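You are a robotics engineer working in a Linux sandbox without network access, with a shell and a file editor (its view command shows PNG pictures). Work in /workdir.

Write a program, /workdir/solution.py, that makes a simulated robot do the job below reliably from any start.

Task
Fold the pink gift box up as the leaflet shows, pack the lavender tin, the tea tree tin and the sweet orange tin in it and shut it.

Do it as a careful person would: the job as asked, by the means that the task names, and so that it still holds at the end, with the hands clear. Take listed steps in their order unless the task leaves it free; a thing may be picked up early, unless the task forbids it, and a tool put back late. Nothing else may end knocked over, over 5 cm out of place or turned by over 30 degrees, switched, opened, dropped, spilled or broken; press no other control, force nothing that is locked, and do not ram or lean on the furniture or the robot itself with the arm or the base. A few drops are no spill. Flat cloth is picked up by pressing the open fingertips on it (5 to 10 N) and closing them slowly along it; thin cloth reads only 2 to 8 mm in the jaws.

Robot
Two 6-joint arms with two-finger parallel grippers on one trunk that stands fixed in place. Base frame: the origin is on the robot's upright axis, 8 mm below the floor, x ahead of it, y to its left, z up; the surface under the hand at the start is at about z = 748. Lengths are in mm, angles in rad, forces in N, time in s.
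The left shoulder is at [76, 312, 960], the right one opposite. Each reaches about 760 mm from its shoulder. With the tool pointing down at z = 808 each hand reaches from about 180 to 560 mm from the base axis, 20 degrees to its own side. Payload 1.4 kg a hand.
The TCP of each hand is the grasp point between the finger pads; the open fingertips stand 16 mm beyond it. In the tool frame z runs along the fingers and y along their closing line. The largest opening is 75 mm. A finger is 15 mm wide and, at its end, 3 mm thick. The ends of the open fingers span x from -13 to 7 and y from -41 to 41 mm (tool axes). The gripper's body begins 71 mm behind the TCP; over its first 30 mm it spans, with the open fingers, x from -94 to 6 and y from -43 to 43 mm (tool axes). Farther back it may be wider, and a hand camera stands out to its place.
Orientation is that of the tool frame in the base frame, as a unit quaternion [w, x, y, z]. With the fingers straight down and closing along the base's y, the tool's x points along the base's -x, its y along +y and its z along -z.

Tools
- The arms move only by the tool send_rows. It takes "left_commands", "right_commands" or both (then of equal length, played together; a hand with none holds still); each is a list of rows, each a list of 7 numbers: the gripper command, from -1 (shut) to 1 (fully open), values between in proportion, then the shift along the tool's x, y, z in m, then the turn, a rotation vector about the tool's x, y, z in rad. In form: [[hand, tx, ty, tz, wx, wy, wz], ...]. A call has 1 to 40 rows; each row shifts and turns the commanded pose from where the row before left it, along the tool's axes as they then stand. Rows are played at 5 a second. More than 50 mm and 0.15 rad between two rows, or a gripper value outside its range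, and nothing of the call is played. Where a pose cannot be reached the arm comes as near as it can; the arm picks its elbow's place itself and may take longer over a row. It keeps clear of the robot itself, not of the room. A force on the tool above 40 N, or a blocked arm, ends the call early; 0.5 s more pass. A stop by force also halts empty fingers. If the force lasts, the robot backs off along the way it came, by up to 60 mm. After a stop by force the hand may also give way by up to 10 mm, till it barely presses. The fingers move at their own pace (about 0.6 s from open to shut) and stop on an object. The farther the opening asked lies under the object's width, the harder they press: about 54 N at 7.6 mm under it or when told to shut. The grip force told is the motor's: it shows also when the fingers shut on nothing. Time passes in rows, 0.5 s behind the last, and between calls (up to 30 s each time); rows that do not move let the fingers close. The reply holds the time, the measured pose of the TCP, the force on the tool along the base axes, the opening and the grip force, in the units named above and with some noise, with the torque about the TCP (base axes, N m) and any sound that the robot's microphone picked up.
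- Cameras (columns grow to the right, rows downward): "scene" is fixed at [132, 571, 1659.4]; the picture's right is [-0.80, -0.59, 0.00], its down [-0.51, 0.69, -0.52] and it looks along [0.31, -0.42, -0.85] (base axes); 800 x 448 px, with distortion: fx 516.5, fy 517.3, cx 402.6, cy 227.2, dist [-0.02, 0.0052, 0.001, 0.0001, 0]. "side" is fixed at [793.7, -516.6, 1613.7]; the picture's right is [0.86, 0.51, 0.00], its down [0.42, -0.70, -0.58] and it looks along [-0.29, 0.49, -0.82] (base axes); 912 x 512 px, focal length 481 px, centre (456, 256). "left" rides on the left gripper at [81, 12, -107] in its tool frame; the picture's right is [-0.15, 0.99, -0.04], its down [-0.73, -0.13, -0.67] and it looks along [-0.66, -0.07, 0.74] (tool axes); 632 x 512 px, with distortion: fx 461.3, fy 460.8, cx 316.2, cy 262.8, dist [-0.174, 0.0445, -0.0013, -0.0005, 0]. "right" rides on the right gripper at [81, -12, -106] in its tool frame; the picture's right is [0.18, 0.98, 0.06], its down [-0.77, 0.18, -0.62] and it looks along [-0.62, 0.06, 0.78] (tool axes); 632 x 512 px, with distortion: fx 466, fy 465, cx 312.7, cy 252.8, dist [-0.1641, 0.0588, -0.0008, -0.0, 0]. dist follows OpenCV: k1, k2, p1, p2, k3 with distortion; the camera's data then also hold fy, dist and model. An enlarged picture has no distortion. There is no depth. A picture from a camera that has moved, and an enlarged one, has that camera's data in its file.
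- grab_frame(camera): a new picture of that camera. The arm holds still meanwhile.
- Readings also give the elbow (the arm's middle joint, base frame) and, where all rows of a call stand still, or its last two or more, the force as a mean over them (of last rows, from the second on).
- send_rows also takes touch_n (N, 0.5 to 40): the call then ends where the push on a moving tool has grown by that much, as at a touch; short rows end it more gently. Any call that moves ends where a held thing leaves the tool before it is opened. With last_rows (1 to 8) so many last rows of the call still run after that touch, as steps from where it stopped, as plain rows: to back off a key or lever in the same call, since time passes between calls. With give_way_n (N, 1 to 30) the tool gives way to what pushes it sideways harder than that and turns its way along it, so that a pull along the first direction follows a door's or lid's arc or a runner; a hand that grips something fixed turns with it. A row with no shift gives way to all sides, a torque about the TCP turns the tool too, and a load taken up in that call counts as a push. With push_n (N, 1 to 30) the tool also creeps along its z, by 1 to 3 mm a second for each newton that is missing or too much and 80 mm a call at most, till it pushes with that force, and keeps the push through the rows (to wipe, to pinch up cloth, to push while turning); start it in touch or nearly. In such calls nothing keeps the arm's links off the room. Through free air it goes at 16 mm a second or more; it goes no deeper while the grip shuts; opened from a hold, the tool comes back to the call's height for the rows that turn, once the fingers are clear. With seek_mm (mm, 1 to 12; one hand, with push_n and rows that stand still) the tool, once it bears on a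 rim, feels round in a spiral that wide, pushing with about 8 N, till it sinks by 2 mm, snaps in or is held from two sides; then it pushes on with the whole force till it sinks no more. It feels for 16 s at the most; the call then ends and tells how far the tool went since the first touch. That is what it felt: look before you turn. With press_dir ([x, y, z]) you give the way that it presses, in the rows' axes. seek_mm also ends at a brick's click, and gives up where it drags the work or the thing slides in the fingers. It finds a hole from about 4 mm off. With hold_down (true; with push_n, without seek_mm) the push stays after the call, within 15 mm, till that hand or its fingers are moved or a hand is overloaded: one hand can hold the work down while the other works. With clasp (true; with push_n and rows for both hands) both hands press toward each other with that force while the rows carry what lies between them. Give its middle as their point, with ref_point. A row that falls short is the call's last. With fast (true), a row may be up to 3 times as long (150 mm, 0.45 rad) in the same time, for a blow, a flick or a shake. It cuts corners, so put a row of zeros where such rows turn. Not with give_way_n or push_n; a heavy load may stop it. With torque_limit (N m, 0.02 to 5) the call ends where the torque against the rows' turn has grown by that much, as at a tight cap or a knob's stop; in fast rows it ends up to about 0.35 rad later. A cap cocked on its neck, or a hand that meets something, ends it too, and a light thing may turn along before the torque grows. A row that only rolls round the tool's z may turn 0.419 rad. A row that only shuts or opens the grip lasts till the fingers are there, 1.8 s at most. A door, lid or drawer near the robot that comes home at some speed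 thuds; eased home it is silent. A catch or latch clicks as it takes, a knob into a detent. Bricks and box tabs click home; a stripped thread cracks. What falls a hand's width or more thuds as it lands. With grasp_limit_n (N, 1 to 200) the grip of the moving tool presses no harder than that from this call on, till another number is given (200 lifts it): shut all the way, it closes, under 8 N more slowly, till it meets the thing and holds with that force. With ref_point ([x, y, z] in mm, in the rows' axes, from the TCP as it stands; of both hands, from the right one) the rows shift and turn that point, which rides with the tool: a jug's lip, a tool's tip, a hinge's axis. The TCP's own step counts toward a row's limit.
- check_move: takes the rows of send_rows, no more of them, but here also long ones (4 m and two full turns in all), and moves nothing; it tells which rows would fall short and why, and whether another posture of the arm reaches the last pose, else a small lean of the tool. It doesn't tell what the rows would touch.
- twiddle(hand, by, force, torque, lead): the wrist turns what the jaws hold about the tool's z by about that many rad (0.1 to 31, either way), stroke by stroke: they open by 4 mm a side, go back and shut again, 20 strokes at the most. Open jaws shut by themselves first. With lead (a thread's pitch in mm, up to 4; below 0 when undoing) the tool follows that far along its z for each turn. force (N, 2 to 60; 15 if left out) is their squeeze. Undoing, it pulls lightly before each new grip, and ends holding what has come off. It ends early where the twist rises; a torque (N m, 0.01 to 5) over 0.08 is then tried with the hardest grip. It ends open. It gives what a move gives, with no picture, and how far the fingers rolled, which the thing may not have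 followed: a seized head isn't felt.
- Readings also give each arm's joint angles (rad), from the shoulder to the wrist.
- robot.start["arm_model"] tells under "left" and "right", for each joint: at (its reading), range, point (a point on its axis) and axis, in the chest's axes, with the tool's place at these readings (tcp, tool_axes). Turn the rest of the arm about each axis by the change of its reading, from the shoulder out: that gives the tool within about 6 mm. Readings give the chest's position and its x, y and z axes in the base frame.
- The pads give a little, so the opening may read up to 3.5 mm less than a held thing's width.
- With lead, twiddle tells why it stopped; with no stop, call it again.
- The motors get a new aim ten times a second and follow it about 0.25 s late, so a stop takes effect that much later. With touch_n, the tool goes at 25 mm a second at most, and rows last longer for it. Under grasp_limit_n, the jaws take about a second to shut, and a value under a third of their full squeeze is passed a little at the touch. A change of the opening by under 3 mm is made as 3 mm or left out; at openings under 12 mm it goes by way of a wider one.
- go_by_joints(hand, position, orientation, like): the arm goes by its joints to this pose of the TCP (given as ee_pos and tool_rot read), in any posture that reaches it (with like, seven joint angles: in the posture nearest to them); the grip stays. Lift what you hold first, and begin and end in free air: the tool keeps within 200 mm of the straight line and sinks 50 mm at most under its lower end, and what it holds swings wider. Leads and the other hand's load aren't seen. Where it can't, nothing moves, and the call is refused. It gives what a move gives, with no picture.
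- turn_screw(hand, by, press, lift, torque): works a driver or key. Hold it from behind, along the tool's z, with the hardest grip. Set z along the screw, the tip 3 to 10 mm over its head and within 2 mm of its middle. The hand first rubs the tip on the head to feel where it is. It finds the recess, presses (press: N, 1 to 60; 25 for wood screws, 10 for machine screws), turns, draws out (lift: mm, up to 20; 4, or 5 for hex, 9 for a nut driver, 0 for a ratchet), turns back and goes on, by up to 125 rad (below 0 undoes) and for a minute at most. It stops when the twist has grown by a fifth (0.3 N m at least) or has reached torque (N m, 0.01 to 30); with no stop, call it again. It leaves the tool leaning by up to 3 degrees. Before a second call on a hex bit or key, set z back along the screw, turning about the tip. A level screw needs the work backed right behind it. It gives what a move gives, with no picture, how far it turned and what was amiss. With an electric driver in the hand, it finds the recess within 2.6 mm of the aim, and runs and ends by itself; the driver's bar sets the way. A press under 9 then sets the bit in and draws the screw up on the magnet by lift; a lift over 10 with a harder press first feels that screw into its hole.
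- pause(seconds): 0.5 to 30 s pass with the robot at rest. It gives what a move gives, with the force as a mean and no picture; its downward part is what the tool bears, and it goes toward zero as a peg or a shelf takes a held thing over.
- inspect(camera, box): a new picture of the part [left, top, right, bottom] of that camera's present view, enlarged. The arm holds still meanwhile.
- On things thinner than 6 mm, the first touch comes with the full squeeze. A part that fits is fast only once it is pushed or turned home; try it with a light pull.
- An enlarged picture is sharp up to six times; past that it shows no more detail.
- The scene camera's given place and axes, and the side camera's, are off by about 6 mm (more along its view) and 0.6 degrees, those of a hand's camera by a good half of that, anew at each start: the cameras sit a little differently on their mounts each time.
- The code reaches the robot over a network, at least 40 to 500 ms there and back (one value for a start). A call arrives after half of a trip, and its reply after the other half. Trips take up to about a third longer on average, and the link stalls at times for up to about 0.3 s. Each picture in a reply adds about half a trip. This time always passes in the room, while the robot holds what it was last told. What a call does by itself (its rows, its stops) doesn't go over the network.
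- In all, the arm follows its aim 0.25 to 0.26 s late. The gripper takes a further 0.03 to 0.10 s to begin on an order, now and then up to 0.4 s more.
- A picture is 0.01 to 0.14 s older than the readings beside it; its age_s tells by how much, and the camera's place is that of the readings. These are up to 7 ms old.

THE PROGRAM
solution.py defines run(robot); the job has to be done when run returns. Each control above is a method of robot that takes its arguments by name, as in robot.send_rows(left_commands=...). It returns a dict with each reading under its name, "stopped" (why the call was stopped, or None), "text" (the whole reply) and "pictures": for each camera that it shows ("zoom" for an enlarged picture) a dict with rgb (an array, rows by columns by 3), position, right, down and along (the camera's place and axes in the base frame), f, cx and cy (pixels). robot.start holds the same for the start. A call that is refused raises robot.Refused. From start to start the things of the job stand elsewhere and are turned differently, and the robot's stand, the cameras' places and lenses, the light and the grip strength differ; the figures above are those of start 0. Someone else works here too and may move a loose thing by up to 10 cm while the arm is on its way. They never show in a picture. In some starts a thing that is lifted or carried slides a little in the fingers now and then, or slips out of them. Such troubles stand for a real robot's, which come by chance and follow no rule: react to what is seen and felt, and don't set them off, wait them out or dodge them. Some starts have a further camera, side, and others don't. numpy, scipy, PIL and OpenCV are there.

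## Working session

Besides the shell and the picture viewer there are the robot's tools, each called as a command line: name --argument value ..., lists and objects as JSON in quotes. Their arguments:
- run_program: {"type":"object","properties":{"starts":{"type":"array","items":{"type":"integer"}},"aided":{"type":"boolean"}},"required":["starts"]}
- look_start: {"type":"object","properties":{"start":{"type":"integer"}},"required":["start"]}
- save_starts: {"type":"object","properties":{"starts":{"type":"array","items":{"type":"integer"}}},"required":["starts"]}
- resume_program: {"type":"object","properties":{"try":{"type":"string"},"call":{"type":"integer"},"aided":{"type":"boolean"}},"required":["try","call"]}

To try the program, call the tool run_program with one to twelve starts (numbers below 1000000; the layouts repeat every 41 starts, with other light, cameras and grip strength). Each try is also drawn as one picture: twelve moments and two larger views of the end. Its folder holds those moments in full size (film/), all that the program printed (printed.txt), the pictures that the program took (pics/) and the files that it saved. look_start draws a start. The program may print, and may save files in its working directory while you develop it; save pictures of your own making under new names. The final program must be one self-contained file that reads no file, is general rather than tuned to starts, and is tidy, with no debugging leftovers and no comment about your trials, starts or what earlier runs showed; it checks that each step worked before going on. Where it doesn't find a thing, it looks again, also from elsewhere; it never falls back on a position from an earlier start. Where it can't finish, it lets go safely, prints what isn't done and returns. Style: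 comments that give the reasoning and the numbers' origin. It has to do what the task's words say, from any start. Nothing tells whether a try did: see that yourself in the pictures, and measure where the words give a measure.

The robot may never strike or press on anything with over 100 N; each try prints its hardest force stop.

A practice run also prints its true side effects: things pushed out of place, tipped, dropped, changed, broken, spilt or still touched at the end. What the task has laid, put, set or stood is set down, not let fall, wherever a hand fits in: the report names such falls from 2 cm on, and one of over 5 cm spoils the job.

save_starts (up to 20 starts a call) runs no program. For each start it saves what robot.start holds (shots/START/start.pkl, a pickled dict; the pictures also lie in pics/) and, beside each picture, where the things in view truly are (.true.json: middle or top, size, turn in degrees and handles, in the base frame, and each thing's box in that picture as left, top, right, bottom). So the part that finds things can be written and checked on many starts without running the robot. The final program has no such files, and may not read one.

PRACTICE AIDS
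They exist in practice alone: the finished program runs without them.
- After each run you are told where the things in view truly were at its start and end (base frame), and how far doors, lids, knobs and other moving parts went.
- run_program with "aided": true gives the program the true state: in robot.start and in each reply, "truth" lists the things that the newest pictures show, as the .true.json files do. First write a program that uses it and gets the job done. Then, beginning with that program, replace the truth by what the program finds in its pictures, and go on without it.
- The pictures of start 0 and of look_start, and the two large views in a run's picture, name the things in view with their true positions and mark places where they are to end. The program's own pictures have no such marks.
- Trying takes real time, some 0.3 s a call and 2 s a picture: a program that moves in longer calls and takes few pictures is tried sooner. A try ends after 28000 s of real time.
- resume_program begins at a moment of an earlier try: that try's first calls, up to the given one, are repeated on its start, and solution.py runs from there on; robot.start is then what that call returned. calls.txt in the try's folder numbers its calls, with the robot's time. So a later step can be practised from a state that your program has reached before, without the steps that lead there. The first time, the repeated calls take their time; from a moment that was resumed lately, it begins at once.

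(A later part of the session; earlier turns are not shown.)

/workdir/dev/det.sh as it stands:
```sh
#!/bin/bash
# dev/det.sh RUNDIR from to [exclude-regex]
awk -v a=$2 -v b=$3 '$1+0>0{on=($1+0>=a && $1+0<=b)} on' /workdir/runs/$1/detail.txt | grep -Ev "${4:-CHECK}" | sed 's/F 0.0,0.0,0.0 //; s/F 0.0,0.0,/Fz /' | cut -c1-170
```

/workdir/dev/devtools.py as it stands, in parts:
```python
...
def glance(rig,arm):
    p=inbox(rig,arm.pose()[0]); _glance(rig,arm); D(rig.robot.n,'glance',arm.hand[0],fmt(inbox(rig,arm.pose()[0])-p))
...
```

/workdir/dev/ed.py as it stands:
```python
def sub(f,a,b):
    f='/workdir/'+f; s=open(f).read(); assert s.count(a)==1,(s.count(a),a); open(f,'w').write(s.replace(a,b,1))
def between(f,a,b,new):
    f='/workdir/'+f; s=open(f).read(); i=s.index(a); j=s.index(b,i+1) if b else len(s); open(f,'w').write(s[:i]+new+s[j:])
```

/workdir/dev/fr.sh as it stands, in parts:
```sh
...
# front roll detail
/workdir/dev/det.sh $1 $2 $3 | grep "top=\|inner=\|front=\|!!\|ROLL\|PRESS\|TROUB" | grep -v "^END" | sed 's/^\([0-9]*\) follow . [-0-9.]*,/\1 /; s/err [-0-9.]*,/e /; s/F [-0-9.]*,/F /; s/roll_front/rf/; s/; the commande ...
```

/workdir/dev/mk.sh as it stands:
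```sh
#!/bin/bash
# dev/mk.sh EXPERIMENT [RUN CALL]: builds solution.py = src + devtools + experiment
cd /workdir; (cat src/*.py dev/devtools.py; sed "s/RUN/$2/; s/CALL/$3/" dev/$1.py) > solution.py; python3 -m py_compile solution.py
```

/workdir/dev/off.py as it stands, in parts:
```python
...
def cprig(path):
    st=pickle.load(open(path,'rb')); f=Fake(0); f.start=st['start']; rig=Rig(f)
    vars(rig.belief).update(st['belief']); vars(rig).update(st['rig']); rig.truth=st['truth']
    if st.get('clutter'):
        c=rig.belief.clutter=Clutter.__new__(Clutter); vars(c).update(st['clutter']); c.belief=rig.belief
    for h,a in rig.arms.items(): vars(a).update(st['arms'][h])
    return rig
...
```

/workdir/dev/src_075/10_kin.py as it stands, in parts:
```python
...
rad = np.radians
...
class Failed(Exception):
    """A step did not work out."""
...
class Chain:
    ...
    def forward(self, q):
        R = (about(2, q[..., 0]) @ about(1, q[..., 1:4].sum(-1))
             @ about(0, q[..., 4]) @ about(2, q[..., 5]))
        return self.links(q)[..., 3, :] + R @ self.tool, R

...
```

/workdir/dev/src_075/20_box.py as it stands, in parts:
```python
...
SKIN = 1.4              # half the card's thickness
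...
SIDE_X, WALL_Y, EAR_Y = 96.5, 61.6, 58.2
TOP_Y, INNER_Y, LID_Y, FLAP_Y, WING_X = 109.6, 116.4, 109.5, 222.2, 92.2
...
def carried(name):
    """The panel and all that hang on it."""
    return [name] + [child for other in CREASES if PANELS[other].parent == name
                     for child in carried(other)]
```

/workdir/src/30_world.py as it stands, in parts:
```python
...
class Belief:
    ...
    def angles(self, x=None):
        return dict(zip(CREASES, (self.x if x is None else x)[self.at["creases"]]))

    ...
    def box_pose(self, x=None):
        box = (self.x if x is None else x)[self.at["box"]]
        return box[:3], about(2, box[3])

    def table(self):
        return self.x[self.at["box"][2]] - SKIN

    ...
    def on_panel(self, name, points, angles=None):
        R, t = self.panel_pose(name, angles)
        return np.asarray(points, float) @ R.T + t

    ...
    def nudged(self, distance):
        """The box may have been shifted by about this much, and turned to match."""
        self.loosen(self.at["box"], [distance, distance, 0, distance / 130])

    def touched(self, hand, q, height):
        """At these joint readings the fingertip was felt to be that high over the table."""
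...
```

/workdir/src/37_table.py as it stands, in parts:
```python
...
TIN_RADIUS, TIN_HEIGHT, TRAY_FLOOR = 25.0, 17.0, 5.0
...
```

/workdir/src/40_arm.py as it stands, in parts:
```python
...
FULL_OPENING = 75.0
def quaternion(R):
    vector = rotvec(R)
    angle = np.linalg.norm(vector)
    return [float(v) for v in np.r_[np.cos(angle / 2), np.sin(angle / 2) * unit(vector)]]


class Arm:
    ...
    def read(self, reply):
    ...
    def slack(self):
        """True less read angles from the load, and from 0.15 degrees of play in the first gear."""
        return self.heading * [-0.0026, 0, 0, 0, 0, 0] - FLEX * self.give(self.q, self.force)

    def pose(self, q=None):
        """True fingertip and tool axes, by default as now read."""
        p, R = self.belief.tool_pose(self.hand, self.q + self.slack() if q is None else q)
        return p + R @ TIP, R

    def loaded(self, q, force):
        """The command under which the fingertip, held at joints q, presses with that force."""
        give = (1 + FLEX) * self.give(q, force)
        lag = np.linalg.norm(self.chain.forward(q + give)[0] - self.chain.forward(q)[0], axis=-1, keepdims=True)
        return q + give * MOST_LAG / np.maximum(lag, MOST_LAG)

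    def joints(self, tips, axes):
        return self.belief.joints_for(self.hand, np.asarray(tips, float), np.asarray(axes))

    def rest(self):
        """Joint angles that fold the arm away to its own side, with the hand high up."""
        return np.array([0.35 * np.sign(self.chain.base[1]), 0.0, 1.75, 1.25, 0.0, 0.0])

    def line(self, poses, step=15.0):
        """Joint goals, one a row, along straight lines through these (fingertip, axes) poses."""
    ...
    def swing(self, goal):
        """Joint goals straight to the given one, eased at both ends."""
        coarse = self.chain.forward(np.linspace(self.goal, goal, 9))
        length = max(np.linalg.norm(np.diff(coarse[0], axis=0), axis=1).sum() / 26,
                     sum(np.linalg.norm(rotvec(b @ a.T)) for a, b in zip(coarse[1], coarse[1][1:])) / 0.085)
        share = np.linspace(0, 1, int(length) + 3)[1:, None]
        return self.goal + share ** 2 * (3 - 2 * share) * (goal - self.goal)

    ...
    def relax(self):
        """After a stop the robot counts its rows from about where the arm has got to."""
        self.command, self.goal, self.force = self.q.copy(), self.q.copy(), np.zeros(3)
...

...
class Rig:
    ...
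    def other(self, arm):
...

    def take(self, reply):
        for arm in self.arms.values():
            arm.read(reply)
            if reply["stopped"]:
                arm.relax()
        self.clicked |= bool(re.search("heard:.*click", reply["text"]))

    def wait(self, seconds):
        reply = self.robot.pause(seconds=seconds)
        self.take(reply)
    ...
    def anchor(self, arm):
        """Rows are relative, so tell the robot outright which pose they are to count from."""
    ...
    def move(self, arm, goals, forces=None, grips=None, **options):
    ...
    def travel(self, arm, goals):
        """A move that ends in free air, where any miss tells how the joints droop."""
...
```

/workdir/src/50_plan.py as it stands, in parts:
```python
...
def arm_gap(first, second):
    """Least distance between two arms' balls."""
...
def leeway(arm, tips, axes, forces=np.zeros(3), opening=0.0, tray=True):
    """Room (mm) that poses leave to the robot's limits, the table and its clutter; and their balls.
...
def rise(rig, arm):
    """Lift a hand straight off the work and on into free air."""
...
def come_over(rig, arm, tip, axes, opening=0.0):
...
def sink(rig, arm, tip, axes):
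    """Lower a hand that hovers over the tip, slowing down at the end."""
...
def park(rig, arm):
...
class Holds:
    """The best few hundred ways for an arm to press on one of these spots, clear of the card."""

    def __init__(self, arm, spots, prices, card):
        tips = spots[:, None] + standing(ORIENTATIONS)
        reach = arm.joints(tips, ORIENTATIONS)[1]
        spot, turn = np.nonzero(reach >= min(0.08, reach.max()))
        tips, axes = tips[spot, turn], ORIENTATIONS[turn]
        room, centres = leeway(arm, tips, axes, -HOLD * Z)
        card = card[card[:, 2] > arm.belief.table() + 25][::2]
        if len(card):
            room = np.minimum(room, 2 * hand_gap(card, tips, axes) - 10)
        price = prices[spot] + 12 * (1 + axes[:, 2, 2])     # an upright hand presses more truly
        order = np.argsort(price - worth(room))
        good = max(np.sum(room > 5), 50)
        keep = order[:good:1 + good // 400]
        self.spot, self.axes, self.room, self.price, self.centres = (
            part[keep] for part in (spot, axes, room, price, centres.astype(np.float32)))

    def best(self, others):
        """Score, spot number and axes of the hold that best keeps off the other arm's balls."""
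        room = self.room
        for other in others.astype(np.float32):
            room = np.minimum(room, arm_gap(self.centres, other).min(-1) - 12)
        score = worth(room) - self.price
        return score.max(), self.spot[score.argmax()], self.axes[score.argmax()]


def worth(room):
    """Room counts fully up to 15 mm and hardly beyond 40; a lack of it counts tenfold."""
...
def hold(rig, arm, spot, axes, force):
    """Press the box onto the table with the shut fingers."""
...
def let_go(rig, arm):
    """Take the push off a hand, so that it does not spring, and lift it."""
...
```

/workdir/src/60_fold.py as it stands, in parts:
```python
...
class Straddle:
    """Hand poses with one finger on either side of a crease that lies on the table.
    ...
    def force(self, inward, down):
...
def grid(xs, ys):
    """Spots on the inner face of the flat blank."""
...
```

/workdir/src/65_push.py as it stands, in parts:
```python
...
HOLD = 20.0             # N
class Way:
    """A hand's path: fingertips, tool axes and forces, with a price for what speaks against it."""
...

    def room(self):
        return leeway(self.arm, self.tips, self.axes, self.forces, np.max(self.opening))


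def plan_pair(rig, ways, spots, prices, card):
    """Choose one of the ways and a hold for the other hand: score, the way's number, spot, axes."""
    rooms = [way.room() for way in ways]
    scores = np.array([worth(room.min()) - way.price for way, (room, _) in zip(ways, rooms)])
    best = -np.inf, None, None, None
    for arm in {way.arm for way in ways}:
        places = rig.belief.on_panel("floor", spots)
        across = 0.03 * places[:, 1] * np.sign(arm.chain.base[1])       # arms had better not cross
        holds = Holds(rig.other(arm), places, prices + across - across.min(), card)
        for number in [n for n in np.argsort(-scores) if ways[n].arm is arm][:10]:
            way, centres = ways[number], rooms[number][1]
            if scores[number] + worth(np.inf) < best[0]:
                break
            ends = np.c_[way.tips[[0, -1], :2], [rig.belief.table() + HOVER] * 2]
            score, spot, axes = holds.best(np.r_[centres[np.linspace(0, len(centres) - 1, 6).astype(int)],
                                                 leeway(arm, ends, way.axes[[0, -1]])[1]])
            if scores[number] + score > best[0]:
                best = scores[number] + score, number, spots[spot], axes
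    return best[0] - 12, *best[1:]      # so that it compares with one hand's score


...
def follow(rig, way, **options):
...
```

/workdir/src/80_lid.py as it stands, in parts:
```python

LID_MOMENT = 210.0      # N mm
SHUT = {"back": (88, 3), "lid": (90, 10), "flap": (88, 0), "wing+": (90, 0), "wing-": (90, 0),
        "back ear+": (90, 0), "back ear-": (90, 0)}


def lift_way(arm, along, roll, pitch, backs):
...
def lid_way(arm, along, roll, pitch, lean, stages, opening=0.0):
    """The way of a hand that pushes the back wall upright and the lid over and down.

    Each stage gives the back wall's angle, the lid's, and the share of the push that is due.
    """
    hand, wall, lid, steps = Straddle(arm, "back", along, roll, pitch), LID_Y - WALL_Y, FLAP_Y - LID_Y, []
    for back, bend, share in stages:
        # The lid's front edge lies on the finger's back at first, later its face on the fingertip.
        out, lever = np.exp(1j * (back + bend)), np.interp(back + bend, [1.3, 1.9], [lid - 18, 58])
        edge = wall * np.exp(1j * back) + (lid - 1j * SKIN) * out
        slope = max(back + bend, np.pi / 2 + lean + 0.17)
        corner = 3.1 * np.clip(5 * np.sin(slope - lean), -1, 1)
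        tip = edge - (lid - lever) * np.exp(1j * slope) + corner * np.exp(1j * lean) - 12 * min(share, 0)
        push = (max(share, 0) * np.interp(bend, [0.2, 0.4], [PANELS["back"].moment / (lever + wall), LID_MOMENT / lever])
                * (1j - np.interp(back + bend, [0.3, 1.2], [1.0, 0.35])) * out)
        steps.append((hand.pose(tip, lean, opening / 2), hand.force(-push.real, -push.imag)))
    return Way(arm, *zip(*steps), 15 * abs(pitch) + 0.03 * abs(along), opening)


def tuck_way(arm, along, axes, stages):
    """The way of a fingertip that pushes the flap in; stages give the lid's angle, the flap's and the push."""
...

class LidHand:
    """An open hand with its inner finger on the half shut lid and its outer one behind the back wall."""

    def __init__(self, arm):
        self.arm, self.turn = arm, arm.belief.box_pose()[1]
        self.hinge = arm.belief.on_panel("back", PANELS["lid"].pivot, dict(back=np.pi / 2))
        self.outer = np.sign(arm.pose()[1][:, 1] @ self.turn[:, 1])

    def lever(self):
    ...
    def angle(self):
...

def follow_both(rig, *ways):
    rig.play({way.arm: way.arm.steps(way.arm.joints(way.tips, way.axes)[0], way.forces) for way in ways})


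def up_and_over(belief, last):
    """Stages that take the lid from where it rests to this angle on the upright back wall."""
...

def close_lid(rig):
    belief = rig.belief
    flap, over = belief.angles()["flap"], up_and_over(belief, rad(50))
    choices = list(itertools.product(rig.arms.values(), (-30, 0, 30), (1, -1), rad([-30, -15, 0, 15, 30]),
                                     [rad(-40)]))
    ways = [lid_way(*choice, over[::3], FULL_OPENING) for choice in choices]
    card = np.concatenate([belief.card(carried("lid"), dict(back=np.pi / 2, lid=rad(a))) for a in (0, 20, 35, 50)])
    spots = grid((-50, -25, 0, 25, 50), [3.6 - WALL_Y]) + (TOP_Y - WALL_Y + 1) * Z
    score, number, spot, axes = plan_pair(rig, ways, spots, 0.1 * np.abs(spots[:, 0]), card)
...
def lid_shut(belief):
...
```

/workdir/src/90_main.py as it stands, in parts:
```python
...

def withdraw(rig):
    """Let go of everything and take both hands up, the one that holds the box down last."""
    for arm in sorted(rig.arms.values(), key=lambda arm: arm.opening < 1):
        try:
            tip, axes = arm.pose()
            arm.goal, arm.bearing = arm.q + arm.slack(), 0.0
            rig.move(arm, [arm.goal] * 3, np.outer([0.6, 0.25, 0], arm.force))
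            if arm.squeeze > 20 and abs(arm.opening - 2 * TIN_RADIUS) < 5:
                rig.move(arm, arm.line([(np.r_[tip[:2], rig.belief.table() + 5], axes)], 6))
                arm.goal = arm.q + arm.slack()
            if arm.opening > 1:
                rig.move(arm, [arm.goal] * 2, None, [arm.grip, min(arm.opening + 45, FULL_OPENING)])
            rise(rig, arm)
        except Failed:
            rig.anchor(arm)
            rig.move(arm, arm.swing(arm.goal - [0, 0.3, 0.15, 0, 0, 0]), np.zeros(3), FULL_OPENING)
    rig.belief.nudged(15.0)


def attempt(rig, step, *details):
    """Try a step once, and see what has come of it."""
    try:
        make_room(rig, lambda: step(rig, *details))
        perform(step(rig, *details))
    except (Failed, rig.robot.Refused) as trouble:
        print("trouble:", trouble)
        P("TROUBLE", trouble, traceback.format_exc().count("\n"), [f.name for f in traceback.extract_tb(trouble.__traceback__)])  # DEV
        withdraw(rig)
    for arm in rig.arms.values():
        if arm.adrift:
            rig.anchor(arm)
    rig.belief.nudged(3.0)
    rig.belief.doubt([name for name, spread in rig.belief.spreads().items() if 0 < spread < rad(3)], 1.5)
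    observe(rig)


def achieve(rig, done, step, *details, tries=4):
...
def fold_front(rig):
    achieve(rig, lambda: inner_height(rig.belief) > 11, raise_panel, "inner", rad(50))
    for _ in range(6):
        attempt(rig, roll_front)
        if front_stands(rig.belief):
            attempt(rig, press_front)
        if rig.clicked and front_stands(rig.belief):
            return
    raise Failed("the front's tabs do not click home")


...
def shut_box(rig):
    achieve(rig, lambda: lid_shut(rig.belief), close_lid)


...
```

View /tmp/a.png

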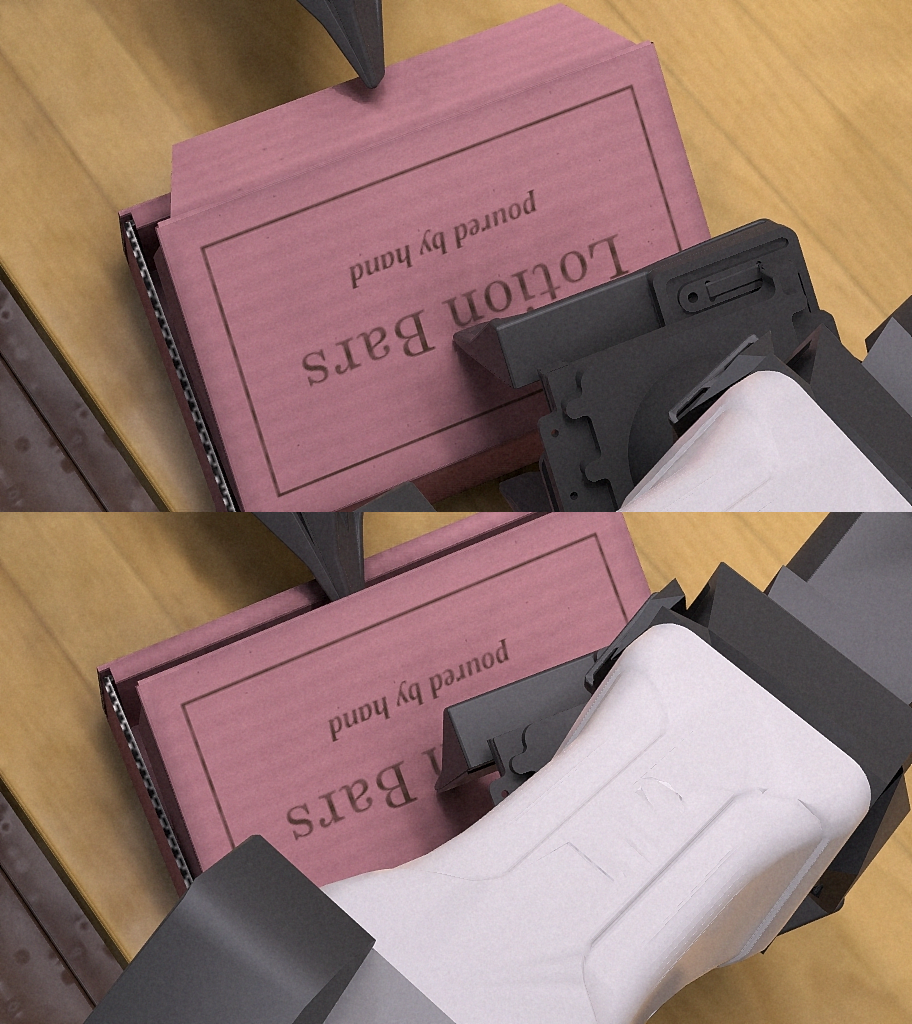

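```bash
cd /workdir
cat > /tmp/ed1.py <<'EOF'
import sys; sys.path.insert(0,'/workdir/dev')
from ed import *
f='/workdir/src/80_lid.py'
s=open(f).read()
a=s.index('class LidHand'); b=s.index('def follow_both')
s=s[:a]+'''def press_way(arm, along, roll, pitch, stages):
    """The way of a hand that stands square on the lid; stages give its angle and the push ahead and down.

    The finger by the crease pins the box to the table, and the other one gives the lid the hand's angle.
    """
    way = lid_way(arm, along, roll, pitch, -np.pi / 2, [(np.pi / 2, lid, 0) for lid, _, _ in stages], LID_SPAN)
    way.forces = -np.array(stages) * [0, 1, 1] @ arm.belief.box_pose()[1].T
    return way


'''+s[b:]
s=s.replace('[lid - 18, 58])','[lid - 18, LID_SPAN + 13])').replace('[1.0, 0.35]','[1.0, 0.2]')
s=s.replace('''LID_MOMENT = 210.0      # N mm
''','''LID_MOMENT = 190.0      # N mm, from pushing the lid over
LID_SPAN = 50.0         # mm between the fingers that stand on the lid
TUCK = 5.2              # N bend the flap far enough in to pass the front wall
''')
a=s.index('def close_lid')
s=s[:a]+'''def lead(arm):
    """How far a fingertip is beyond its goal, towards the back of the box."""
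    return (arm.pose()[0] - arm.pose(arm.goal)[0]) @ arm.belief.box_pose()[1][:, 1]


def tuck_flap(rig, choice, along, axes):
    """Bend the flap in with one fingertip while the other hand lowers the lid, until it is behind the wall."""
    arm, finger, flap, lid = choice[0], rig.other(choice[0]), rig.belief.angles()["flap"], rad(58)

    def both(stages):
        """The hand on the lid takes up the tuck, and 3 N more keep the back wall upright."""
        presses = [(lid, push + 1.5 + 2 * share, 6 + 9 * share) for lid, _, push in stages
                   for share in [1 if lid > rad(60) else min(push / TUCK, 1)]]
        follow_both(rig, tuck_way(finger, along, axes, stages), press_way(*choice, presses))

    follow_both(rig, press_way(*choice, np.linspace((rad(50), 1.5, 3), (lid, 1.5, 6), 5)))
    rig.travel(finger, finger.line([(tuck_way(finger, along, axes, [(lid, flap - 0.25, 0)]).tips[0], axes)]))
    path = np.r_[np.linspace((lid, flap - 0.1), (lid, rad(108)), 12), np.linspace((lid, rad(110)), rad([72, 110]), 6)]
    before, more = lead(arm), 0.0
    for part in path.reshape(-1, 3, 2):
        both(np.c_[part, np.interp(part[:, 1], [flap - 0.05, flap + 0.05, rad(110)], [0, 2.5 + more, TUCK + more])])
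        # The arm gives 5 mm a newton, and a flap that is bent too far no longer holds the lid.
        more = np.clip(more - 0.15 * (lead(finger) - lead(arm) + before), -2.5, 3)
    both([(rad(75), rad(105), TUCK + more), (rad(77), rad(95), 3), (rad(79), rad(85), 0), (rad(80), rad(55), 0)])


def level_lid(rig, choice, first):
    """Turn the lid down till it lies level: nothing stops it there, and only the flap's friction holds it."""
    follow_both(rig, press_way(*choice, np.linspace((first, 3.5, 15), (rad(91), 3.5, 15), 8)))
    rig.wait(5)
    let_go(rig, choice[0])


def lid_choices(rig):
    return list(itertools.product(rig.arms.values(), (-30, 0, 30), (1, -1), rad([-30, -15, 0, 15, 30])))


def close_lid(rig):
    belief, choices, lean = rig.belief, lid_choices(rig), rad(-40)
    over, back = up_and_over(belief, np.pi / 2 + lean), belief.box_pose()[1] @ Y
    ways = [lid_way(*choice, lean, over[::4], LID_SPAN) + press_way(*choice, [(rad(60), 9, 15), (rad(80), 9, 15)])
            for choice in choices]
    card = np.concatenate([belief.card(carried("lid"), dict(back=np.pi / 2, lid=rad(a))) for a in (0, 20, 35, 50)])
    spots = grid((-50, -25, 0, 25, 50), [3.6 - WALL_Y]) + (TOP_Y - WALL_Y + 1) * Z
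    score, number, spot, axes = plan_pair(rig, ways, spots, 0.1 * np.abs(spots[:, 0]), card,
                                          [(0 * Z, -11 * Z), (12 * back + 30 * Z, TUCK * back)])
    yield score
    choice, arm = choices[number], ways[number].arm
    holder = rig.other(arm)
    park(rig, arm)
    hold(rig, holder, spot, axes, 11)       # pressed harder, it slips off the narrow top of the wall
    come_over(rig, arm, ways[number].tips[0], ways[number].axes[0], LID_SPAN)
    glance(rig, arm)
    way = lid_way(*choice, lean, over, LID_SPAN)
    sink(rig, arm, way.tips[0], way.axes[0])
    belief.outcomes = [SHUT, AJAR]
    follow(rig, way, counter=1.0)
    rig.move(holder, [holder.goal] * 3, np.outer([0.6, 0.25, 0], holder.force))
    tip = holder.pose(holder.goal)[0]
    rig.travel(holder, holder.line([(tip + 6 * Z - 5 * back, axes), (tip + 12 * Z - 35 * back, axes)]))
    tuck_flap(rig, choice, spot[0], axes)
    park(rig, holder)
    level_lid(rig, choice, rad(80))


def lid_slope(belief):
    """How far the lid has come over from standing upright."""
    return belief.angles()["back"] + belief.angles()["lid"] - np.pi / 2


def press_lid(rig):
    """Take a lid whose flap is in the rest of the way down."""
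    choices, first = lid_choices(rig), lid_slope(rig.belief)
    stages = [(first, 0, 0), (first, 1, 5), (first, 2, 10), (first, 3.5, 15)]
    ways = [press_way(*choice, stages) for choice in choices]
    scores = [worth(way.room()[0].min()) - way.price for way in ways]
    yield max(scores)
    choice, way = choices[np.argmax(scores)], ways[np.argmax(scores)]
    park(rig, rig.other(way.arm))
    come_over(rig, way.arm, way.tips[0], way.axes[0], LID_SPAN)
    glance(rig, way.arm)
    way = press_way(*choice, stages)
    sink(rig, way.arm, way.tips[0] + 5 * Z, way.axes[0])
    rig.belief.outcomes = [SHUT, AJAR]
    follow_both(rig, way)
    level_lid(rig, choice, first)
'''
s=s.replace('''"back ear+": (90, 0), "back ear-": (90, 0)}
''','''"back ear+": (90, 0), "back ear-": (90, 0)}
AJAR = {"back": (50, 8), "lid": (35, 20), "flap": (60, 20)}
''')
open(f,'w').write(s)
f='/workdir/src/65_push.py'
sub(f,'''    def room(self):
        return leeway(self.arm, self.tips''','''    def __add__(self, rest):
        return Way(self.arm, zip(np.r_[self.tips, rest.tips], np.r_[self.axes, rest.axes]),
                   np.r_[self.forces, rest.forces], self.price, self.opening)

    def room(self):
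        return leeway(self.arm, self.tips''')
sub(f,'def plan_pair(rig, ways, spots, prices, card):','def plan_pair(rig, ways, spots, prices, card, duties=((0 * Z, -HOLD * Z),)):')
sub(f,'prices + across - across.min(), card)','prices + across - across.min(), card, duties)')
f='/workdir/src/50_plan.py'
sub(f,'''    """The best few hundred ways for an arm to press on one of these spots, clear of the card."""

    def __init__(self, arm, spots, prices, card):''','''    """The best few hundred ways for an arm to press on one of these spots, clear of the card.

    Each duty is a shift from the spot and a force there, which the hand has to manage as it is turned.
    """

    def __init__(self, arm, spots, prices, card, duties):''')
sub(f,'''        room, centres = leeway(arm, tips, axes, -HOLD * Z)
''','''        rooms, centres = zip(*(leeway(arm, tips + shift, axes, force) for shift, force in duties))
        room, centres = np.min(rooms, axis=0), np.stack(centres, axis=1)
''')
sub(f,'arm_gap(self.centres, other).min(-1) - 12)','arm_gap(self.centres, other).min((1, 2)) - 12)')
f='/workdir/src/90_main.py'
s=open(f).read()
a=s.index('def withdraw'); b=s.index('def attempt')
s=s[:a]+'''def lift_off(rig, arm):
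    """Take the push off a hand, set down any tin that it holds, open it and lift it."""
    tip, axes = arm.pose()
    arm.goal, arm.bearing = arm.q + arm.slack(), 0.0
    rig.move(arm, [arm.goal] * 3, np.outer([0.6, 0.25, 0], arm.force))
    if arm.squeeze > 20 and abs(arm.opening - 2 * TIN_RADIUS) < 5:
        rig.move(arm, arm.line([(np.r_[tip[:2], rig.belief.table() + 5], axes)], 6))
        arm.goal = arm.q + arm.slack()
    if arm.opening > 1:
        rig.move(arm, [arm.goal] * 2, None, [arm.grip, min(arm.opening + 45, FULL_OPENING)])
    try:
        rise(rig, arm)
    except Failed:          # the shoulder and the elbow can always lift the hand
        rig.move(arm, arm.swing(arm.goal - [0, 0.3, 0.15, 0, 0, 0]), np.zeros(3))


def withdraw(rig):
    """Take both hands up, the one that holds the box down last; one that is hemmed in waits its turn."""
    down = sorted(rig.arms.values(), key=lambda arm: arm.opening < 1)
    for arm in 3 * down:
        if arm in down:
            try:
                lift_off(rig, arm)
                down.remove(arm)
            except Failed:
                rig.anchor(arm)
    rig.belief.nudged(15.0)


'''+s[b:]
s=s.replace('''    achieve(rig, lambda: lid_shut(rig.belief), close_lid)
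''','''    for _ in range(6):
        attempt(rig, press_lid if lid_slope(rig.belief) > rad(70) else close_lid)
        if lid_slope(rig.belief) > rad(86):
            return
    raise Failed("the lid does not stay shut")
''')
open(f,'w').write(s)
f='/workdir/src/40_arm.py'
sub(f,'''        arm.relax()
        self.take(self.robot.go_by_joints(hand=arm.hand, position=[float(v) for v in p],
                                          orientation=quaternion(R)))
        arm.adrift = False
''','''        with contextlib.suppress(self.robot.Refused):       # too close to the other arm just now
            reply = self.robot.go_by_joints(hand=arm.hand, position=[float(v) for v in p], orientation=quaternion(R))
            arm.relax()
            self.take(reply)
            arm.adrift = False
''')
EOF
python3 /tmp/ed1.py; sed -n 1,30p src/10_kin.py; cat src/78_tins.py
```

```text
import itertools
import re

import cv2
import numpy as np

rad = np.radians
X, Y, Z = np.eye(3)


class Failed(Exception):
    """A step did not work out."""


def unit(v):
    v = np.asarray(v, float)
    return v / np.maximum(np.linalg.norm(v, axis=-1, keepdims=True), 1e-9)


def rot(vector):
    """Rotation matrix of a rotation vector."""
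    return cv2.Rodrigues(np.asarray(vector, float))[0]


def rotvec(matrix):
    return cv2.Rodrigues(np.ascontiguousarray(matrix, float))[0].ravel()


def about(axis, angle):
    """Rotations about coordinate axis 0, 1 or 2, for an array of angles."""


# ---------------------------------------------------------------------------
# Packing the tins
# ---------------------------------------------------------------------------

# Ways to hold a tin level: the hand tilted forward by so much, and turned from its arm's direction.
TILTS, TURNS = rad([0, -12, 12, 22, 30, 37]), rad(np.arange(-105, 106, 15))
TIN_OPENING = 64.0


def tin_grasps(arm, top, depth=13.0):
    """Fingertips and axes, by tilt and turn, with the fingers reaching that far down the tin."""
    x, y, _ = top - arm.chain.base
    axes = about(2, np.arctan2(y, x) + TURNS) @ about(1, np.pi - TILTS[:, None])
    return top + 5 * axes[..., 2] * [1, 1, 0] + (standing(axes)[..., 2:] - depth) * Z, axes


def grasp_scores(arm, name, top):
    """How much room each way of holding the tin has, with its lid's middle there."""
    belief = arm.belief
    rim = TIN_RADIUS * about(2, np.arange(24) * np.pi / 12) @ X
    things = np.concatenate([belief.card()] + [other + rim for key, other in belief.tins.items() if key != name])
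    things = things[things[:, 2] > belief.table() + 8]
    tips, axes = tin_grasps(arm, top)
    gaps = [hand_gap(things, tips + up * Z, axes, TIN_OPENING) for up in (0, 50)]
    room = np.minimum(leeway(arm, tips, axes, opening=TIN_OPENING, tray=False)[0], 1.5 * np.minimum(*gaps))
    room = np.minimum(room, leeway(arm, tips + 72 * Z, axes, opening=TIN_OPENING)[0])
    camera = belief.clutter.gap(tips + axes @ (arm.mount[0] - TIP)) - 25
    return worth(np.minimum(room, camera)) - 12 * np.abs(TILTS)[:, None] - 5 * over_rim(belief, tips, axes)


def over_rim(belief, tips, axes):
    """Whether a fingertip would be near the tray's rim, or beyond it."""
    gaps = [belief.clutter.gap(tips + side * axes[..., 1] - 30 * Z) for side in (-34, 0, 34)]
    return (gaps[1] < 0) & (np.max(gaps, axis=0) > -18)


def in_box(belief, top):
    origin, turn = belief.box_pose()
    return (top - origin) @ turn


def packed(belief, name):
    """In the box, and out of the way of the lid's wings and flap."""
    x, y, _ = in_box(belief, belief.tins[name])
    return abs(x) < 63 and -18 < y < 28


def plan_transfer(rig, name):
    """Score, arm, goal, and the grasps at both ends; where no one grasp does it, by way of the table."""
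    belief, arms = rig.belief, list(rig.arms.values())
    others = [top for key, top in belief.tins.items() if key != name]

    def free(top, distance):
        return all(np.linalg.norm((top - other)[:2]) > distance for other in others)

    def scores(top):
        return np.array([grasp_scores(arm, name, top) for arm in arms])

    def link(first, second, goal=None):
        both = np.minimum(first.max(2), second.max(2))
        arm, tilt = np.unravel_index(both.argmax(), both.shape)
        return both.max(), arms[arm], goal, (tilt, first[arm, tilt].argmax()), (tilt, second[arm, tilt].argmax())

    seats = belief.on_panel("floor", [[x, y, SKIN + TIN_HEIGHT] for y in (3, 20, -12) for x in (-56, 56, 0)])
    seat = next((top for top in seats if free(top, 52)), seats[2])
    start, end = scores(belief.tins[name]), scores(seat)
    plans = [link(start, end, seat)]
    if plans[0][0] < 0:
        card = belief.card()[:, :2]
        for top in grid(range(280, 480, 35), range(-150, 330, 40)) + (belief.table() + TIN_HEIGHT - SKIN) * Z:
            if (free(top, 75) and belief.clutter.gap(top) > 45 and np.linalg.norm(card - top[:2], axis=1).min() > 65
                    and top @ belief.clutter.inward > belief.clutter.edge + 55):
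                halt = scores(top)
                score, *plan = link(start, halt, top)
                plans.append((min(score, link(halt, end)[0]) - 5, *plan))
    return max(plans, key=lambda plan: plan[0])


def tin_way(arm, first, last):
    """A low way from one pose to the other, so that a tin that slips out does not fall far."""
    (start, axes), (end, last_axes), belief = first, last, arm.belief
    azimuth, *_, roll = np.diff(arm.joints([start, end], [axes, last_axes])[0], axis=0)[0]
    turn = azimuth - roll + wrap(rotvec(last_axes @ axes.T)[2] - azimuth + roll)
    shares = np.linspace(0, 1, 20)
    tips, turned = start + shares[:, None] * (end - start), about(2, shares * turn) @ axes
    card = belief.card()
    distance = np.linalg.norm(tips[:, None, :2] - card[:, :2], axis=2)
    tips[:, 2] = np.maximum((card[:, 2] + np.interp(distance, [45, 250], [26, -180])).max(1), belief.table() + 48)
    return list(zip(tips, turned))


def pack_tin(rig, name):
    belief = rig.belief
    score, arm, goal, pick, put = plan_transfer(rig, name)
    yield score
    park(rig, rig.other(arm))
    top = belief.tins[name]
    tip, axes = (part[pick] for part in tin_grasps(arm, top))
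    depth = 9.5 if over_rim(belief, tip, axes) else 13.0
    come_over(rig, arm, tip, axes, TIN_OPENING)
    sink(rig, arm, tip + 35 * Z, axes)
    seen = find_tins(rig.view(arm.hand))
    belief.tins.update(seen)
    if name not in seen or np.linalg.norm((seen[name] - top)[:2]) > 15:
        raise Failed(f"the {name} is not where it was")
    tip = tin_grasps(arm, seen[name], depth)[0][pick]
    rig.travel(arm, arm.line([(tip + 22 * Z, axes), (tip, axes)], 7))
    shut(rig, arm, 30)
    if not 44 < arm.opening < 54:
        raise Failed(f"the {name} is not between the fingers")
    end, last_axes = (part[put] for part in tin_grasps(arm, goal, depth))
    try:
        rig.move(arm, arm.line([(tip + 6 * Z, axes)] + tin_way(arm, (tip, axes), (end, last_axes)), 20), slips=0)
        rig.move(arm, arm.line([(end + 8 * Z, last_axes)], 12), slips=0)
        end = end + (arm.pose(arm.goal)[0] - arm.pose()[0]) * [0.7, 0.7, 0]
        rig.move(arm, arm.line([(end, last_axes)] * 2, 3), -3 * Z)
    finally:
        belief.tins[name] = np.r_[arm.pose()[0][:2], goal[2]]
    rig.move(arm, [arm.goal] * 2, np.zeros(3), [0, arm.opening + 10])
    rig.travel(arm, arm.line([(end + 25 * Z, last_axes)]))
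    rise(rig, arm)


def locate_tin(rig, name):
    """Look for a tin where it was last, then all over the table."""
    belief, postures = rig.belief, []

    def nearby():
        for distance in (280, 380) if name in belief.tins else ():
            arm = min(rig.arms.values(), key=lambda arm: np.linalg.norm(arm.chain.base - belief.tins[name]))
            park(rig, rig.other(arm))
            yield look_at(rig, arm, belief.tins[name], distance, postures)
            postures.append(arm.goal)

    for view in itertools.chain(nearby(), sweep(rig)):
        seen = find_tins(view)
        belief.tins.update(seen)
        if name in seen:
            return
    raise Failed(f"the {name} is nowhere to be seen")Traceback (most recent call last):
  File "/tmp/ed1.py", line 117, in <module>
    sub(f,'''    def room(self):
    ~~~^^^^^^^^^^^^^^^^^^^^^^^^^
            return leeway(self.arm, self.tips''','''    def __add__(self, rest):
            ^^^^^^^^^^^^^^^^^^^^^^^^^^^^^^^^^^^^^^^^^^^^^^^^^^^^^^^^^^^^^^^^^^^^
    ...<3 lines>...
        def room(self):
        ^^^^^^^^^^^^^^^
            return leeway(self.arm, self.tips''')
            ^^^^^^^^^^^^^^^^^^^^^^^^^^^^^^^^^^^^^
  File "/workdir/dev/ed.py", line 2, in sub
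    f='/workdir/'+f; s=open(f).read(); assert s.count(a)==1,(s.count(a),a); open(f,'w').write(s.replace(a,b,1))
                       ~~~~^^^
FileNotFoundError: [Errno 2] No such file or directory: '/workdir//workdir/src/65_push.py'
```

```bash
cd /workdir && python3 - <<'EOF'
s=open('/tmp/ed1.py').read()
head="import sys; sys.path.insert(0,'/workdir/dev')\nfrom ed import *\n"
s=head+s[s.index("f='/workdir/src/65_push.py'"):].replace("/workdir/src","src")
exec(s)
sub('src/10_kin.py','import itertools\n','import contextlib\nimport itertools\n')
EOF
cat > dev/e35.py <<'EOF'
RESUME='/workdir/runs/RUN/cp_CALL.pkl'; FIRST=7
_fb=follow_both
def follow_both(rig,*ways):
    global SPLIT
    SPLIT=99; _fb(rig,*ways); SPLIT=0
EOF
dev/mk.sh e35 090_start4 1291
```

```text
(no output)
```

resume_program --try "090_start4" --call 1291 --aided true

```text
start 4: the program ran to its end; ended at 2356 s after 95 calls; force stops 0; side effects: none; picture: runs/092_start4/film.png
truly, at the start (base frame, mm): pink gift box middle [441.0, 113.0, 746.0], turned -155.0 degrees; lavender tin middle [506.0, 437.0, 758.0], turned -20.0 degrees; pink gift box inside top [442.0, 112.0, 747.0], turned -155.0 degrees; tea tree tin middle [351.0, 356.0, 758.0], turned -77.0 degrees; sweet orange tin middle [410.0, 424.0, 758.0], turned -13.0 degrees; pink gift box right side middle [332.0, 61.0, 746.0], turned to 0.0 degrees (shut 90.0, open 0.0); pink gift box right front ear middle [295.0, 140.0, 746.0], turned to -0.0 degrees (shut 90.0, open 0.0); tin tray middle [417.0, 399.0, 750.0], turned -63.0 degrees; pink gift box right back ear middle [369.0, -15.0, 746.0], turned to 0.0 degrees (shut 90.0, open 0.0); pink gift box inner wall middle [381.0, 240.0, 746.0], turned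 to -0.0 degrees (shut 90.0, open 0.0); pink gift box wall top middle [392.0, 215.0, 746.0], turned to -0.0 degrees (shut 90.0, open 0.0); pink gift box right lid wing middle [415.0, -86.0, 746.0], turned to 0.0 degrees (shut 90.0, open 0.0); pink gift box front wall middle [404.0, 191.0, 746.0], turned to -0.0 degrees (shut 90.0, open 0.0); pink gift box back wall middle [478.0, 36.0, 746.0], turned to -0.0 degrees (shut 90.0, open 0.0); pink gift box left front ear middle [512.0, 244.0, 746.0], turned to -0.0 degrees (shut 90.0, open 0.0); pink gift box lid middle [513.0, -37.0, 746.0], turned to -0.0 degrees (shut 90.0, open 0.0)
truly, at the end (base frame, mm): pink gift box middle [440.0, -202.0, 746.0], turned 179.0 degrees; lavender tin middle [489.0, -208.0, 756.0], turned 9.0 degrees; pink gift box inside top [440.0, -203.0, 747.0], turned 179.0 degrees; tea tree tin middle [381.0, -203.0, 756.0], turned 12.0 degrees; sweet orange tin middle [436.0, -202.0, 756.0], turned 29.0 degrees; pink gift box lid flap middle [437.0, -378.0, 869.0], turned to 71.2 degrees (shut 90.0, open 0.0); pink gift box right lid wing middle [346.0, -331.0, 829.0], turned to 90.0 degrees (shut 90.0, open 0.0); pink gift box lid middle [437.0, -343.0, 814.0], turned to 0.2 degrees (shut 90.0, open 0.0); pink gift box left lid wing middle [529.0, -335.0, 829.0], turned to 92.6 degrees (shut 90.0, open 0.0); pink gift box right back ear middle [369.0, -259.0, 770.0], turned to 89.1 degrees (shut 90.0, open 0.0); pink gift box back wall middle [439.0, -282.0, 762.0], turned to 40.6 degrees (shut 90.0, open 0.0); tin tray middle [417.0, 399.0, 750.0], turned -63.0 degrees; pink gift box left back ear middle [508.0, -262.0, 770.0], turned to 88.0 degrees (shut 90.0, open 0.0); pink gift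 box right side middle [344.0, -200.0, 770.0], turned to 89.9 degrees (shut 90.0, open 0.0); pink gift box wall top middle [441.0, -143.0, 794.0], turned to 84.0 degrees (shut 90.0, open 0.0); pink gift box inner wall middle [441.0, -147.0, 771.0], turned to 95.1 degrees (shut 90.0, open 0.0)
truly, parts that move: pink gift box right side turns from 90 (shut) to 0 (open) degrees: 0 at the start, 0 to 89.9 on the way, 89.9 at the end; pink gift box right front ear turns from 90 (shut) to 0 (open) degrees: -0 at the start, -0 to 89.6 on the way, 89.6 at the end; pink gift box right back ear turns from 90 (shut) to 0 (open) degrees: 0 at the start, 0 to 89.1 on the way, 89.1 at the end; pink gift box inner wall turns from 90 (shut) to 0 (open) degrees: -0 at the start, -0 to 95.7 on the way, 95.1 at the end; pink gift box wall top turns from 90 (shut) to 0 (open) degrees: -0 at the start, -0 to 84.8 on the way, 84 at the end; pink gift box right lid wing turns from 90 (shut) to 0 (open) degrees: 0 at the start, 0 to 90 on the way, 90 at the end; pink gift box front wall turns from 90 (shut) to 0 (open) degrees: -0 at the start, -0 to 89.5 on the way, 89.4 at the end; pink gift box back wall turns from 90 (shut) to 0 (open) degrees: -0 at the start, -0 to 41.2 on the way, 40.6 at the end
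trouble: the hands have no room for that
trouble: the hands have no room for that
trouble: the hands have no room for that
trouble: the hands have no room for that
trouble: the hands have no room for that
trouble: the hands have no room for that
```

```bash
cd /workdir; dev/det.sh 092_start4 1290 1500 "CHECK|File|\^\^|Traceback" | head -60
```

```text
1292 CARRY 445,-210,178 score 25
1294 swing_to r 74,-0.8,172 err -1.3,0.1,-1.2 |2| open 29.9 0.0 box=[397, -40, 746],178,t0 front=89 top=85 inner=94 back=41 flap=71 s+=90 s-=90 fe+=90 fe-=90 be+=89 be-=8
1295 glance r -1.3,0.4,0.0
1297 sink r 18,-57,28 err -1.5,1.8,-1.5 |4| open 29.9 0.0 
1299 shut r 20,-58,26 err 0.3,1.1,-4.3 |3| open 9.1 30.6 box=[397, -43, 746],178,t0 front=90 inner=96
1301 carry r -29,100,26 err 1.1,-1.9,-5.5 |5| open 9.0 30.5 box=[440, -202, 747],179,t0
1303 carry r 20,-60,30 err 0.3,-1.5,-1.7 |3| open 30.0 0.0 box=[440, -202, 746],179,t0 front=89 top=84 inner=95
evidence [307]
  1309 2257s obs[4] at 445,-209,178 e(5,-7,-4,-1)
1309 CLOSE_LID score -311
TROUBLE the hands have no room for that 10 ['attempt', 'perform', 'perform']
1311 lift_off l 144,-594,236 err 1.2,-0.4,0.1 |2| open 58.8 0.1 
1313 lift_off l 144,-594,236 err 1.3,-0.7,0.1 |1| 
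1315 lift_off r 36,100,277 err 0.4,-0.4,2.5 |3| open 30.0 0.0 
1317 lift_off r 35,100,276 err -0.0,-0.2,2.0 |1| 
evidence [321]
  1321 2267s obs[4] at 446,-210,178 e(6,-8,-4,-1)
1322 CLOSE_LID score -307
TROUBLE the hands have no room for that 10 ['attempt', 'perform', 'perform']
1324 lift_off l 145,-597,236 err 0.6,-1.4,-0.1 |2| 
1326 lift_off l 145,-597,236 err 0.6,-1.4,-0.1 |2| 
1328 lift_off r 39,98,271 err 0.0,-0.2,0.1 |1| 
1330 lift_off r 39,98,271 err 0.0,-0.2,0.1 |1| 
evidence [328]
  1334 2285s obs[4] at 445,-209,178 e(5,-8,-4,-1)
1335 CLOSE_LID score -306
TROUBLE the hands have no room for that 10 ['attempt', 'perform', 'perform']
1337 lift_off l 144,-598,236 err 0.4,-1.4,0.1 |2| 
1339 lift_off l 144,-598,236 err 0.4,-1.4,0.1 |3| 
1341 lift_off r 34,101,271 err -0.2,0.3,0.2 |3| 
1343 lift_off r 34,101,271 err -0.2,0.3,0.2 |3| 
evidence [323]
  1347 2302s obs[4] at 445,-209,178 e(5,-7,-4,-1)
1348 CLOSE_LID score -305
TROUBLE the hands have no room for that 10 ['attempt', 'perform', 'perform']
1350 lift_off l 143,-598,237 err 0.2,-0.3,0.3 |2| 
1352 lift_off l 143,-598,237 err 0.2,-0.3,0.3 |3| 
1354 lift_off r 34,101,272 err -0.3,0.1,0.5 |3| 
1356 lift_off r 34,101,272 err -0.3,0.1,0.5 |2| 
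evidence [327]
  1360 2320s obs[4] at 445,-208,179 e(5,-7,-4,0) lid=3/0
1361 CLOSE_LID score -304
TROUBLE the hands have no room for that 10 ['attempt', 'perform', 'perform']
1363 lift_off l 143,-597,237 err 0.0,0.0,0.0 |2| 
1365 lift_off l 143,-597,237 err 0.0,0.0,0.0 |1| 
1367 lift_off r 39,99,270 err 0.1,0.2,-0.0 |2| 
1369 lift_off r 39,99,270 err 0.1,0.2,-0.0 |2| 
evidence [321]
  1373 2337s obs[4] at 445,-209,178 e(5,-7,-4,-1)
1374 CLOSE_LID score -303
TROUBLE the hands have no room for that 10 ['attempt', 'perform', 'perform']
1376 lift_off l 144,-598,237 err 0.0,0.0,0.0 |2| 
1378 lift_off l 144,-598,237 err 0.0,0.0,0.0 |2| 
1380 lift_off r 34,101,268 err -0.3,0.4,-0.5 |3| 
1382 lift_off r 34,101,268 err -0.3,0.4,-0.5 |2| 
evidence [332]
  1386 2355s obs[4] at 445,-210,178 e(5,-8,-4,-1)
EXC Failed('the lid does not stay shut') ['shut_box:2428']
    try: experiment(rig)
    t=time.time(); stage(rig); P(f'## {rig.robot.n} {rig.robot.t:.0f}s {stage.__name__} done ({time.time()-t:.0f}s real)',*([compare(rig),tinerr(rig)] if stage in(survey,
```

```bash
cd /workdir && cat dev/off.py | head -30; cat > dev/q1.py <<'EOF'
from off import *
rig=cprig('/workdir/runs/090_start4/cp_1291.pkl'); b=rig.belief; B=b.box_pose()[1]; back=B@Y
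for ch in [(rig.right,0,1,0.),(rig.right,0,-1,0.)]:
    over=up_and_over(b,rad(50))
    w=lid_way(*ch,rad(-40),over[::4],LID_SPAN)+press_way(*ch,[(rad(60),9,15),(rad(72),9,15),(rad(80),3.5,15),(rad(80),9,15)])
    room,cen=w.room(); print(np.round(room))
    spots=b.on_panel('floor',grid((-50,-25,0,25,50),[3.6-WALL_Y])+(TOP_Y-WALL_Y+1)*Z)
    card=np.concatenate([b.card(carried("lid"), dict(back=np.pi / 2, lid=rad(a))) for a in (0, 20, 35, 50)])
    for duty in [(0*Z,-11*Z),(12*back+30*Z,TUCK*back),(12*back+6*Z,TUCK*back),(6*Z,0*Z)]:
        h=Holds(rig.left,spots,np.zeros(5),card,[duty]); print('  ',round(h.room.max()),[round(h.best(cen[i:i+1])[0]) for i in range(-5,0)])
    q=rig.right.joints(w.tips[-3],w.axes[-3])[0]; c=rig.right.loaded(q,w.forces[-3]); print(np.degrees(c-q),(rig.right.chain.forward(c)[0]-rig.right.chain.forward(q)[0])@B)
EOF
cd dev && python3 q1.py
```

```text
import sys,glob; sys.path.insert(0,'/workdir/dev')
import util,pickle,time
from PIL import Image
exec(''.join(open(f).read() for f in sorted(glob.glob('/workdir/src/*.py'))))
np.set_printoptions(precision=2,suppress=True,linewidth=200)
class Fake:
    Refused=Exception
    def __init__(s,n): s.start=util.start(n)
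def offrig(n,box=True):
    rig=Rig(Fake(n))
    if box:
        t=util.truth(n)['pink gift box']; rig.belief.reset(rig.belief.at['box'],np.r_[t['centre'],rad(t['yaw'])],[.4,.4,.4,.006])
    return rig
def cprig(path):
    st=pickle.load(open(path,'rb')); f=Fake(0); f.start=st['start']; rig=Rig(f)
    vars(rig.belief).update(st['belief']); vars(rig).update(st['rig']); rig.truth=st['truth']
    if st.get('clutter'):
        c=rig.belief.clutter=Clutter.__new__(Clutter); vars(c).update(st['clutter']); c.belief=rig.belief
    for h,a in rig.arms.items(): vars(a).update(st['arms'][h])
    return rig
def loadviews(run):
    start,vs=pickle.load(open(glob.glob(f'/workdir/runs/{run}*/views.pkl')[0],'rb')); out=[]
    for d in vs:
        b=Belief(start); b.x,b.P=d['x'].copy(),d['P'].copy(); v=View.__new__(View); vars(v).update(d['view']); v.belief=b
        v.smooth=cv2.GaussianBlur(v.rgb.astype(np.float32),(0,0),0.8); v.d=d; out.append(v); v.pink=pinkness(v.smooth)
        if not hasattr(v,'hidden'): v.hidden=cv2.dilate(cv2.erode(((v.smooth.max(2)<70)&(np.ptp(v.smooth,axis=2)<20)).astype(np.uint8),np.ones((9,9))),np.ones((19,19)))
    return out
def truesync(v):
    b=v.belief; b.reset(b.at['box'][[0,1,3]],v.d['tbox'][[0,1,3]],[.4,.4,.003])
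    for k in CREASES:
[128. 133. 137. 146. 147. 140. 135. -10. -22. -35. -35.]
   31 [14, 14, 14, 14, 14]
   37 [15, 15, 15, 15, 15]
   31 [14, 14, 14, 14, 14]
   31 [14, 14, 14, 14, 14]
[ 2.3   3.88  0.84  5.18  4.23 -4.07] [ 15.69 -12.63 -35.48]
[-211. -245. -275. -233. -203. -187. -172.  -96. -100. -102. -102.]
   31 [14, 14, 14, 14, 14]
   37 [15, 15, 15, 15, 15]
   31 [14, 14, 14, 14, 14]
   31 [14, 14, 14, 14, 14]
[ 2.3   3.95  0.87 14.19 -0.87  4.06] [ 39.3   -5.16 -63.84]
```

```bash
cd /workdir && python3 - <<'EOF'
import sys; sys.path.insert(0,'/workdir/dev')
from ed import *
f='src/80_lid.py'
between(f,'    way = lid_way(arm, along, roll, pitch, -np.pi / 2','def follow_both','''    hand, middle = Straddle(arm, "back", along, roll, pitch), 13 + LID_SPAN / 2 - 1j * SKIN
    poses = [hand.pose(1j * (LID_Y - WALL_Y + middle * np.exp(1j * lid)), lid - np.pi / 2) for lid, _, _ in stages]
    return Way(arm, poses, [hand.force(*push) for _, *push in stages], 15 * abs(pitch) + 0.03 * abs(along), LID_SPAN)


''')
EOF
cat dev/ed.py; grep -n "def press_way" -A12 src/80_lid.py; cd dev; cat >> q1.py <<'EOF'
t=time.time(); print(next(close_lid(rig)),time.time()-t)
EOF
python3 q1.py | cut -c1-100
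```

```text
def sub(f,a,b):
    f='/workdir/'+f; s=open(f).read(); assert s.count(a)==1,(s.count(a),a); open(f,'w').write(s.replace(a,b,1))
def between(f,a,b,new):
    f='/workdir/'+f; s=open(f).read(); i=s.index(a); j=s.index(b,i+1) if b else len(s); open(f,'w').write(s[:i]+new+s[j:])
78:def press_way(arm, along, roll, pitch, stages):
79-    """The way of a hand that stands square on the lid; stages give its angle and the push ahead and down.
80-
81-    The finger by the crease pins the box to the table, and the other one gives the lid the hand's angle.
82-    """
83-    hand, middle = Straddle(arm, "back", along, roll, pitch), 13 + LID_SPAN / 2 - 1j * SKIN
84-    poses = [hand.pose(1j * (LID_Y - WALL_Y + middle * np.exp(1j * lid)), lid - np.pi / 2) for lid, _, _ in stages]
85-    return Way(arm, poses, [hand.force(*push) for _, *push in stages], 15 * abs(pitch) + 0.03 * abs(along), LID_SPAN)
86-
87-
88-def follow_both(rig, *ways):
89-    rig.play({way.arm: way.arm.steps(way.arm.joints(way.tips, way.axes)[0], way.forces) for way in ways})
90-
[128. 133. 137. 146. 147. 140. 135. 124. 130. 130. 134.]
   31 [14, 14, 14, 14, 14]
   37 [15, 15, 14, 14, 15]
   31 [14, 14, 14, 13, 14]
   31 [14, 14, 14, 14, 14]
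[ 2.26  3.93  1.35 -7.66 -0.62  0.88] [  0.07 -20.   -32.15]
[-211. -245. -275. -233. -203. -187. -172. -154. -143. -128. -134.]
   31 [14, 14, 14, 14, 14]
   37 [15, 15, 15, 15, 15]
   31 [14, 14, 14, 14, 14]
   31 [14, 14, 14, 14, 14]
[ 2.25  3.88  1.7  -1.18 -4.85 -0.92] [ 31.85 -14.96 -27.78]
20.836754740240565 0.22840476036071777
```

```bash
cd /workdir && dev/mk.sh e35 090_start4 1291
```

```text
(no output)
```

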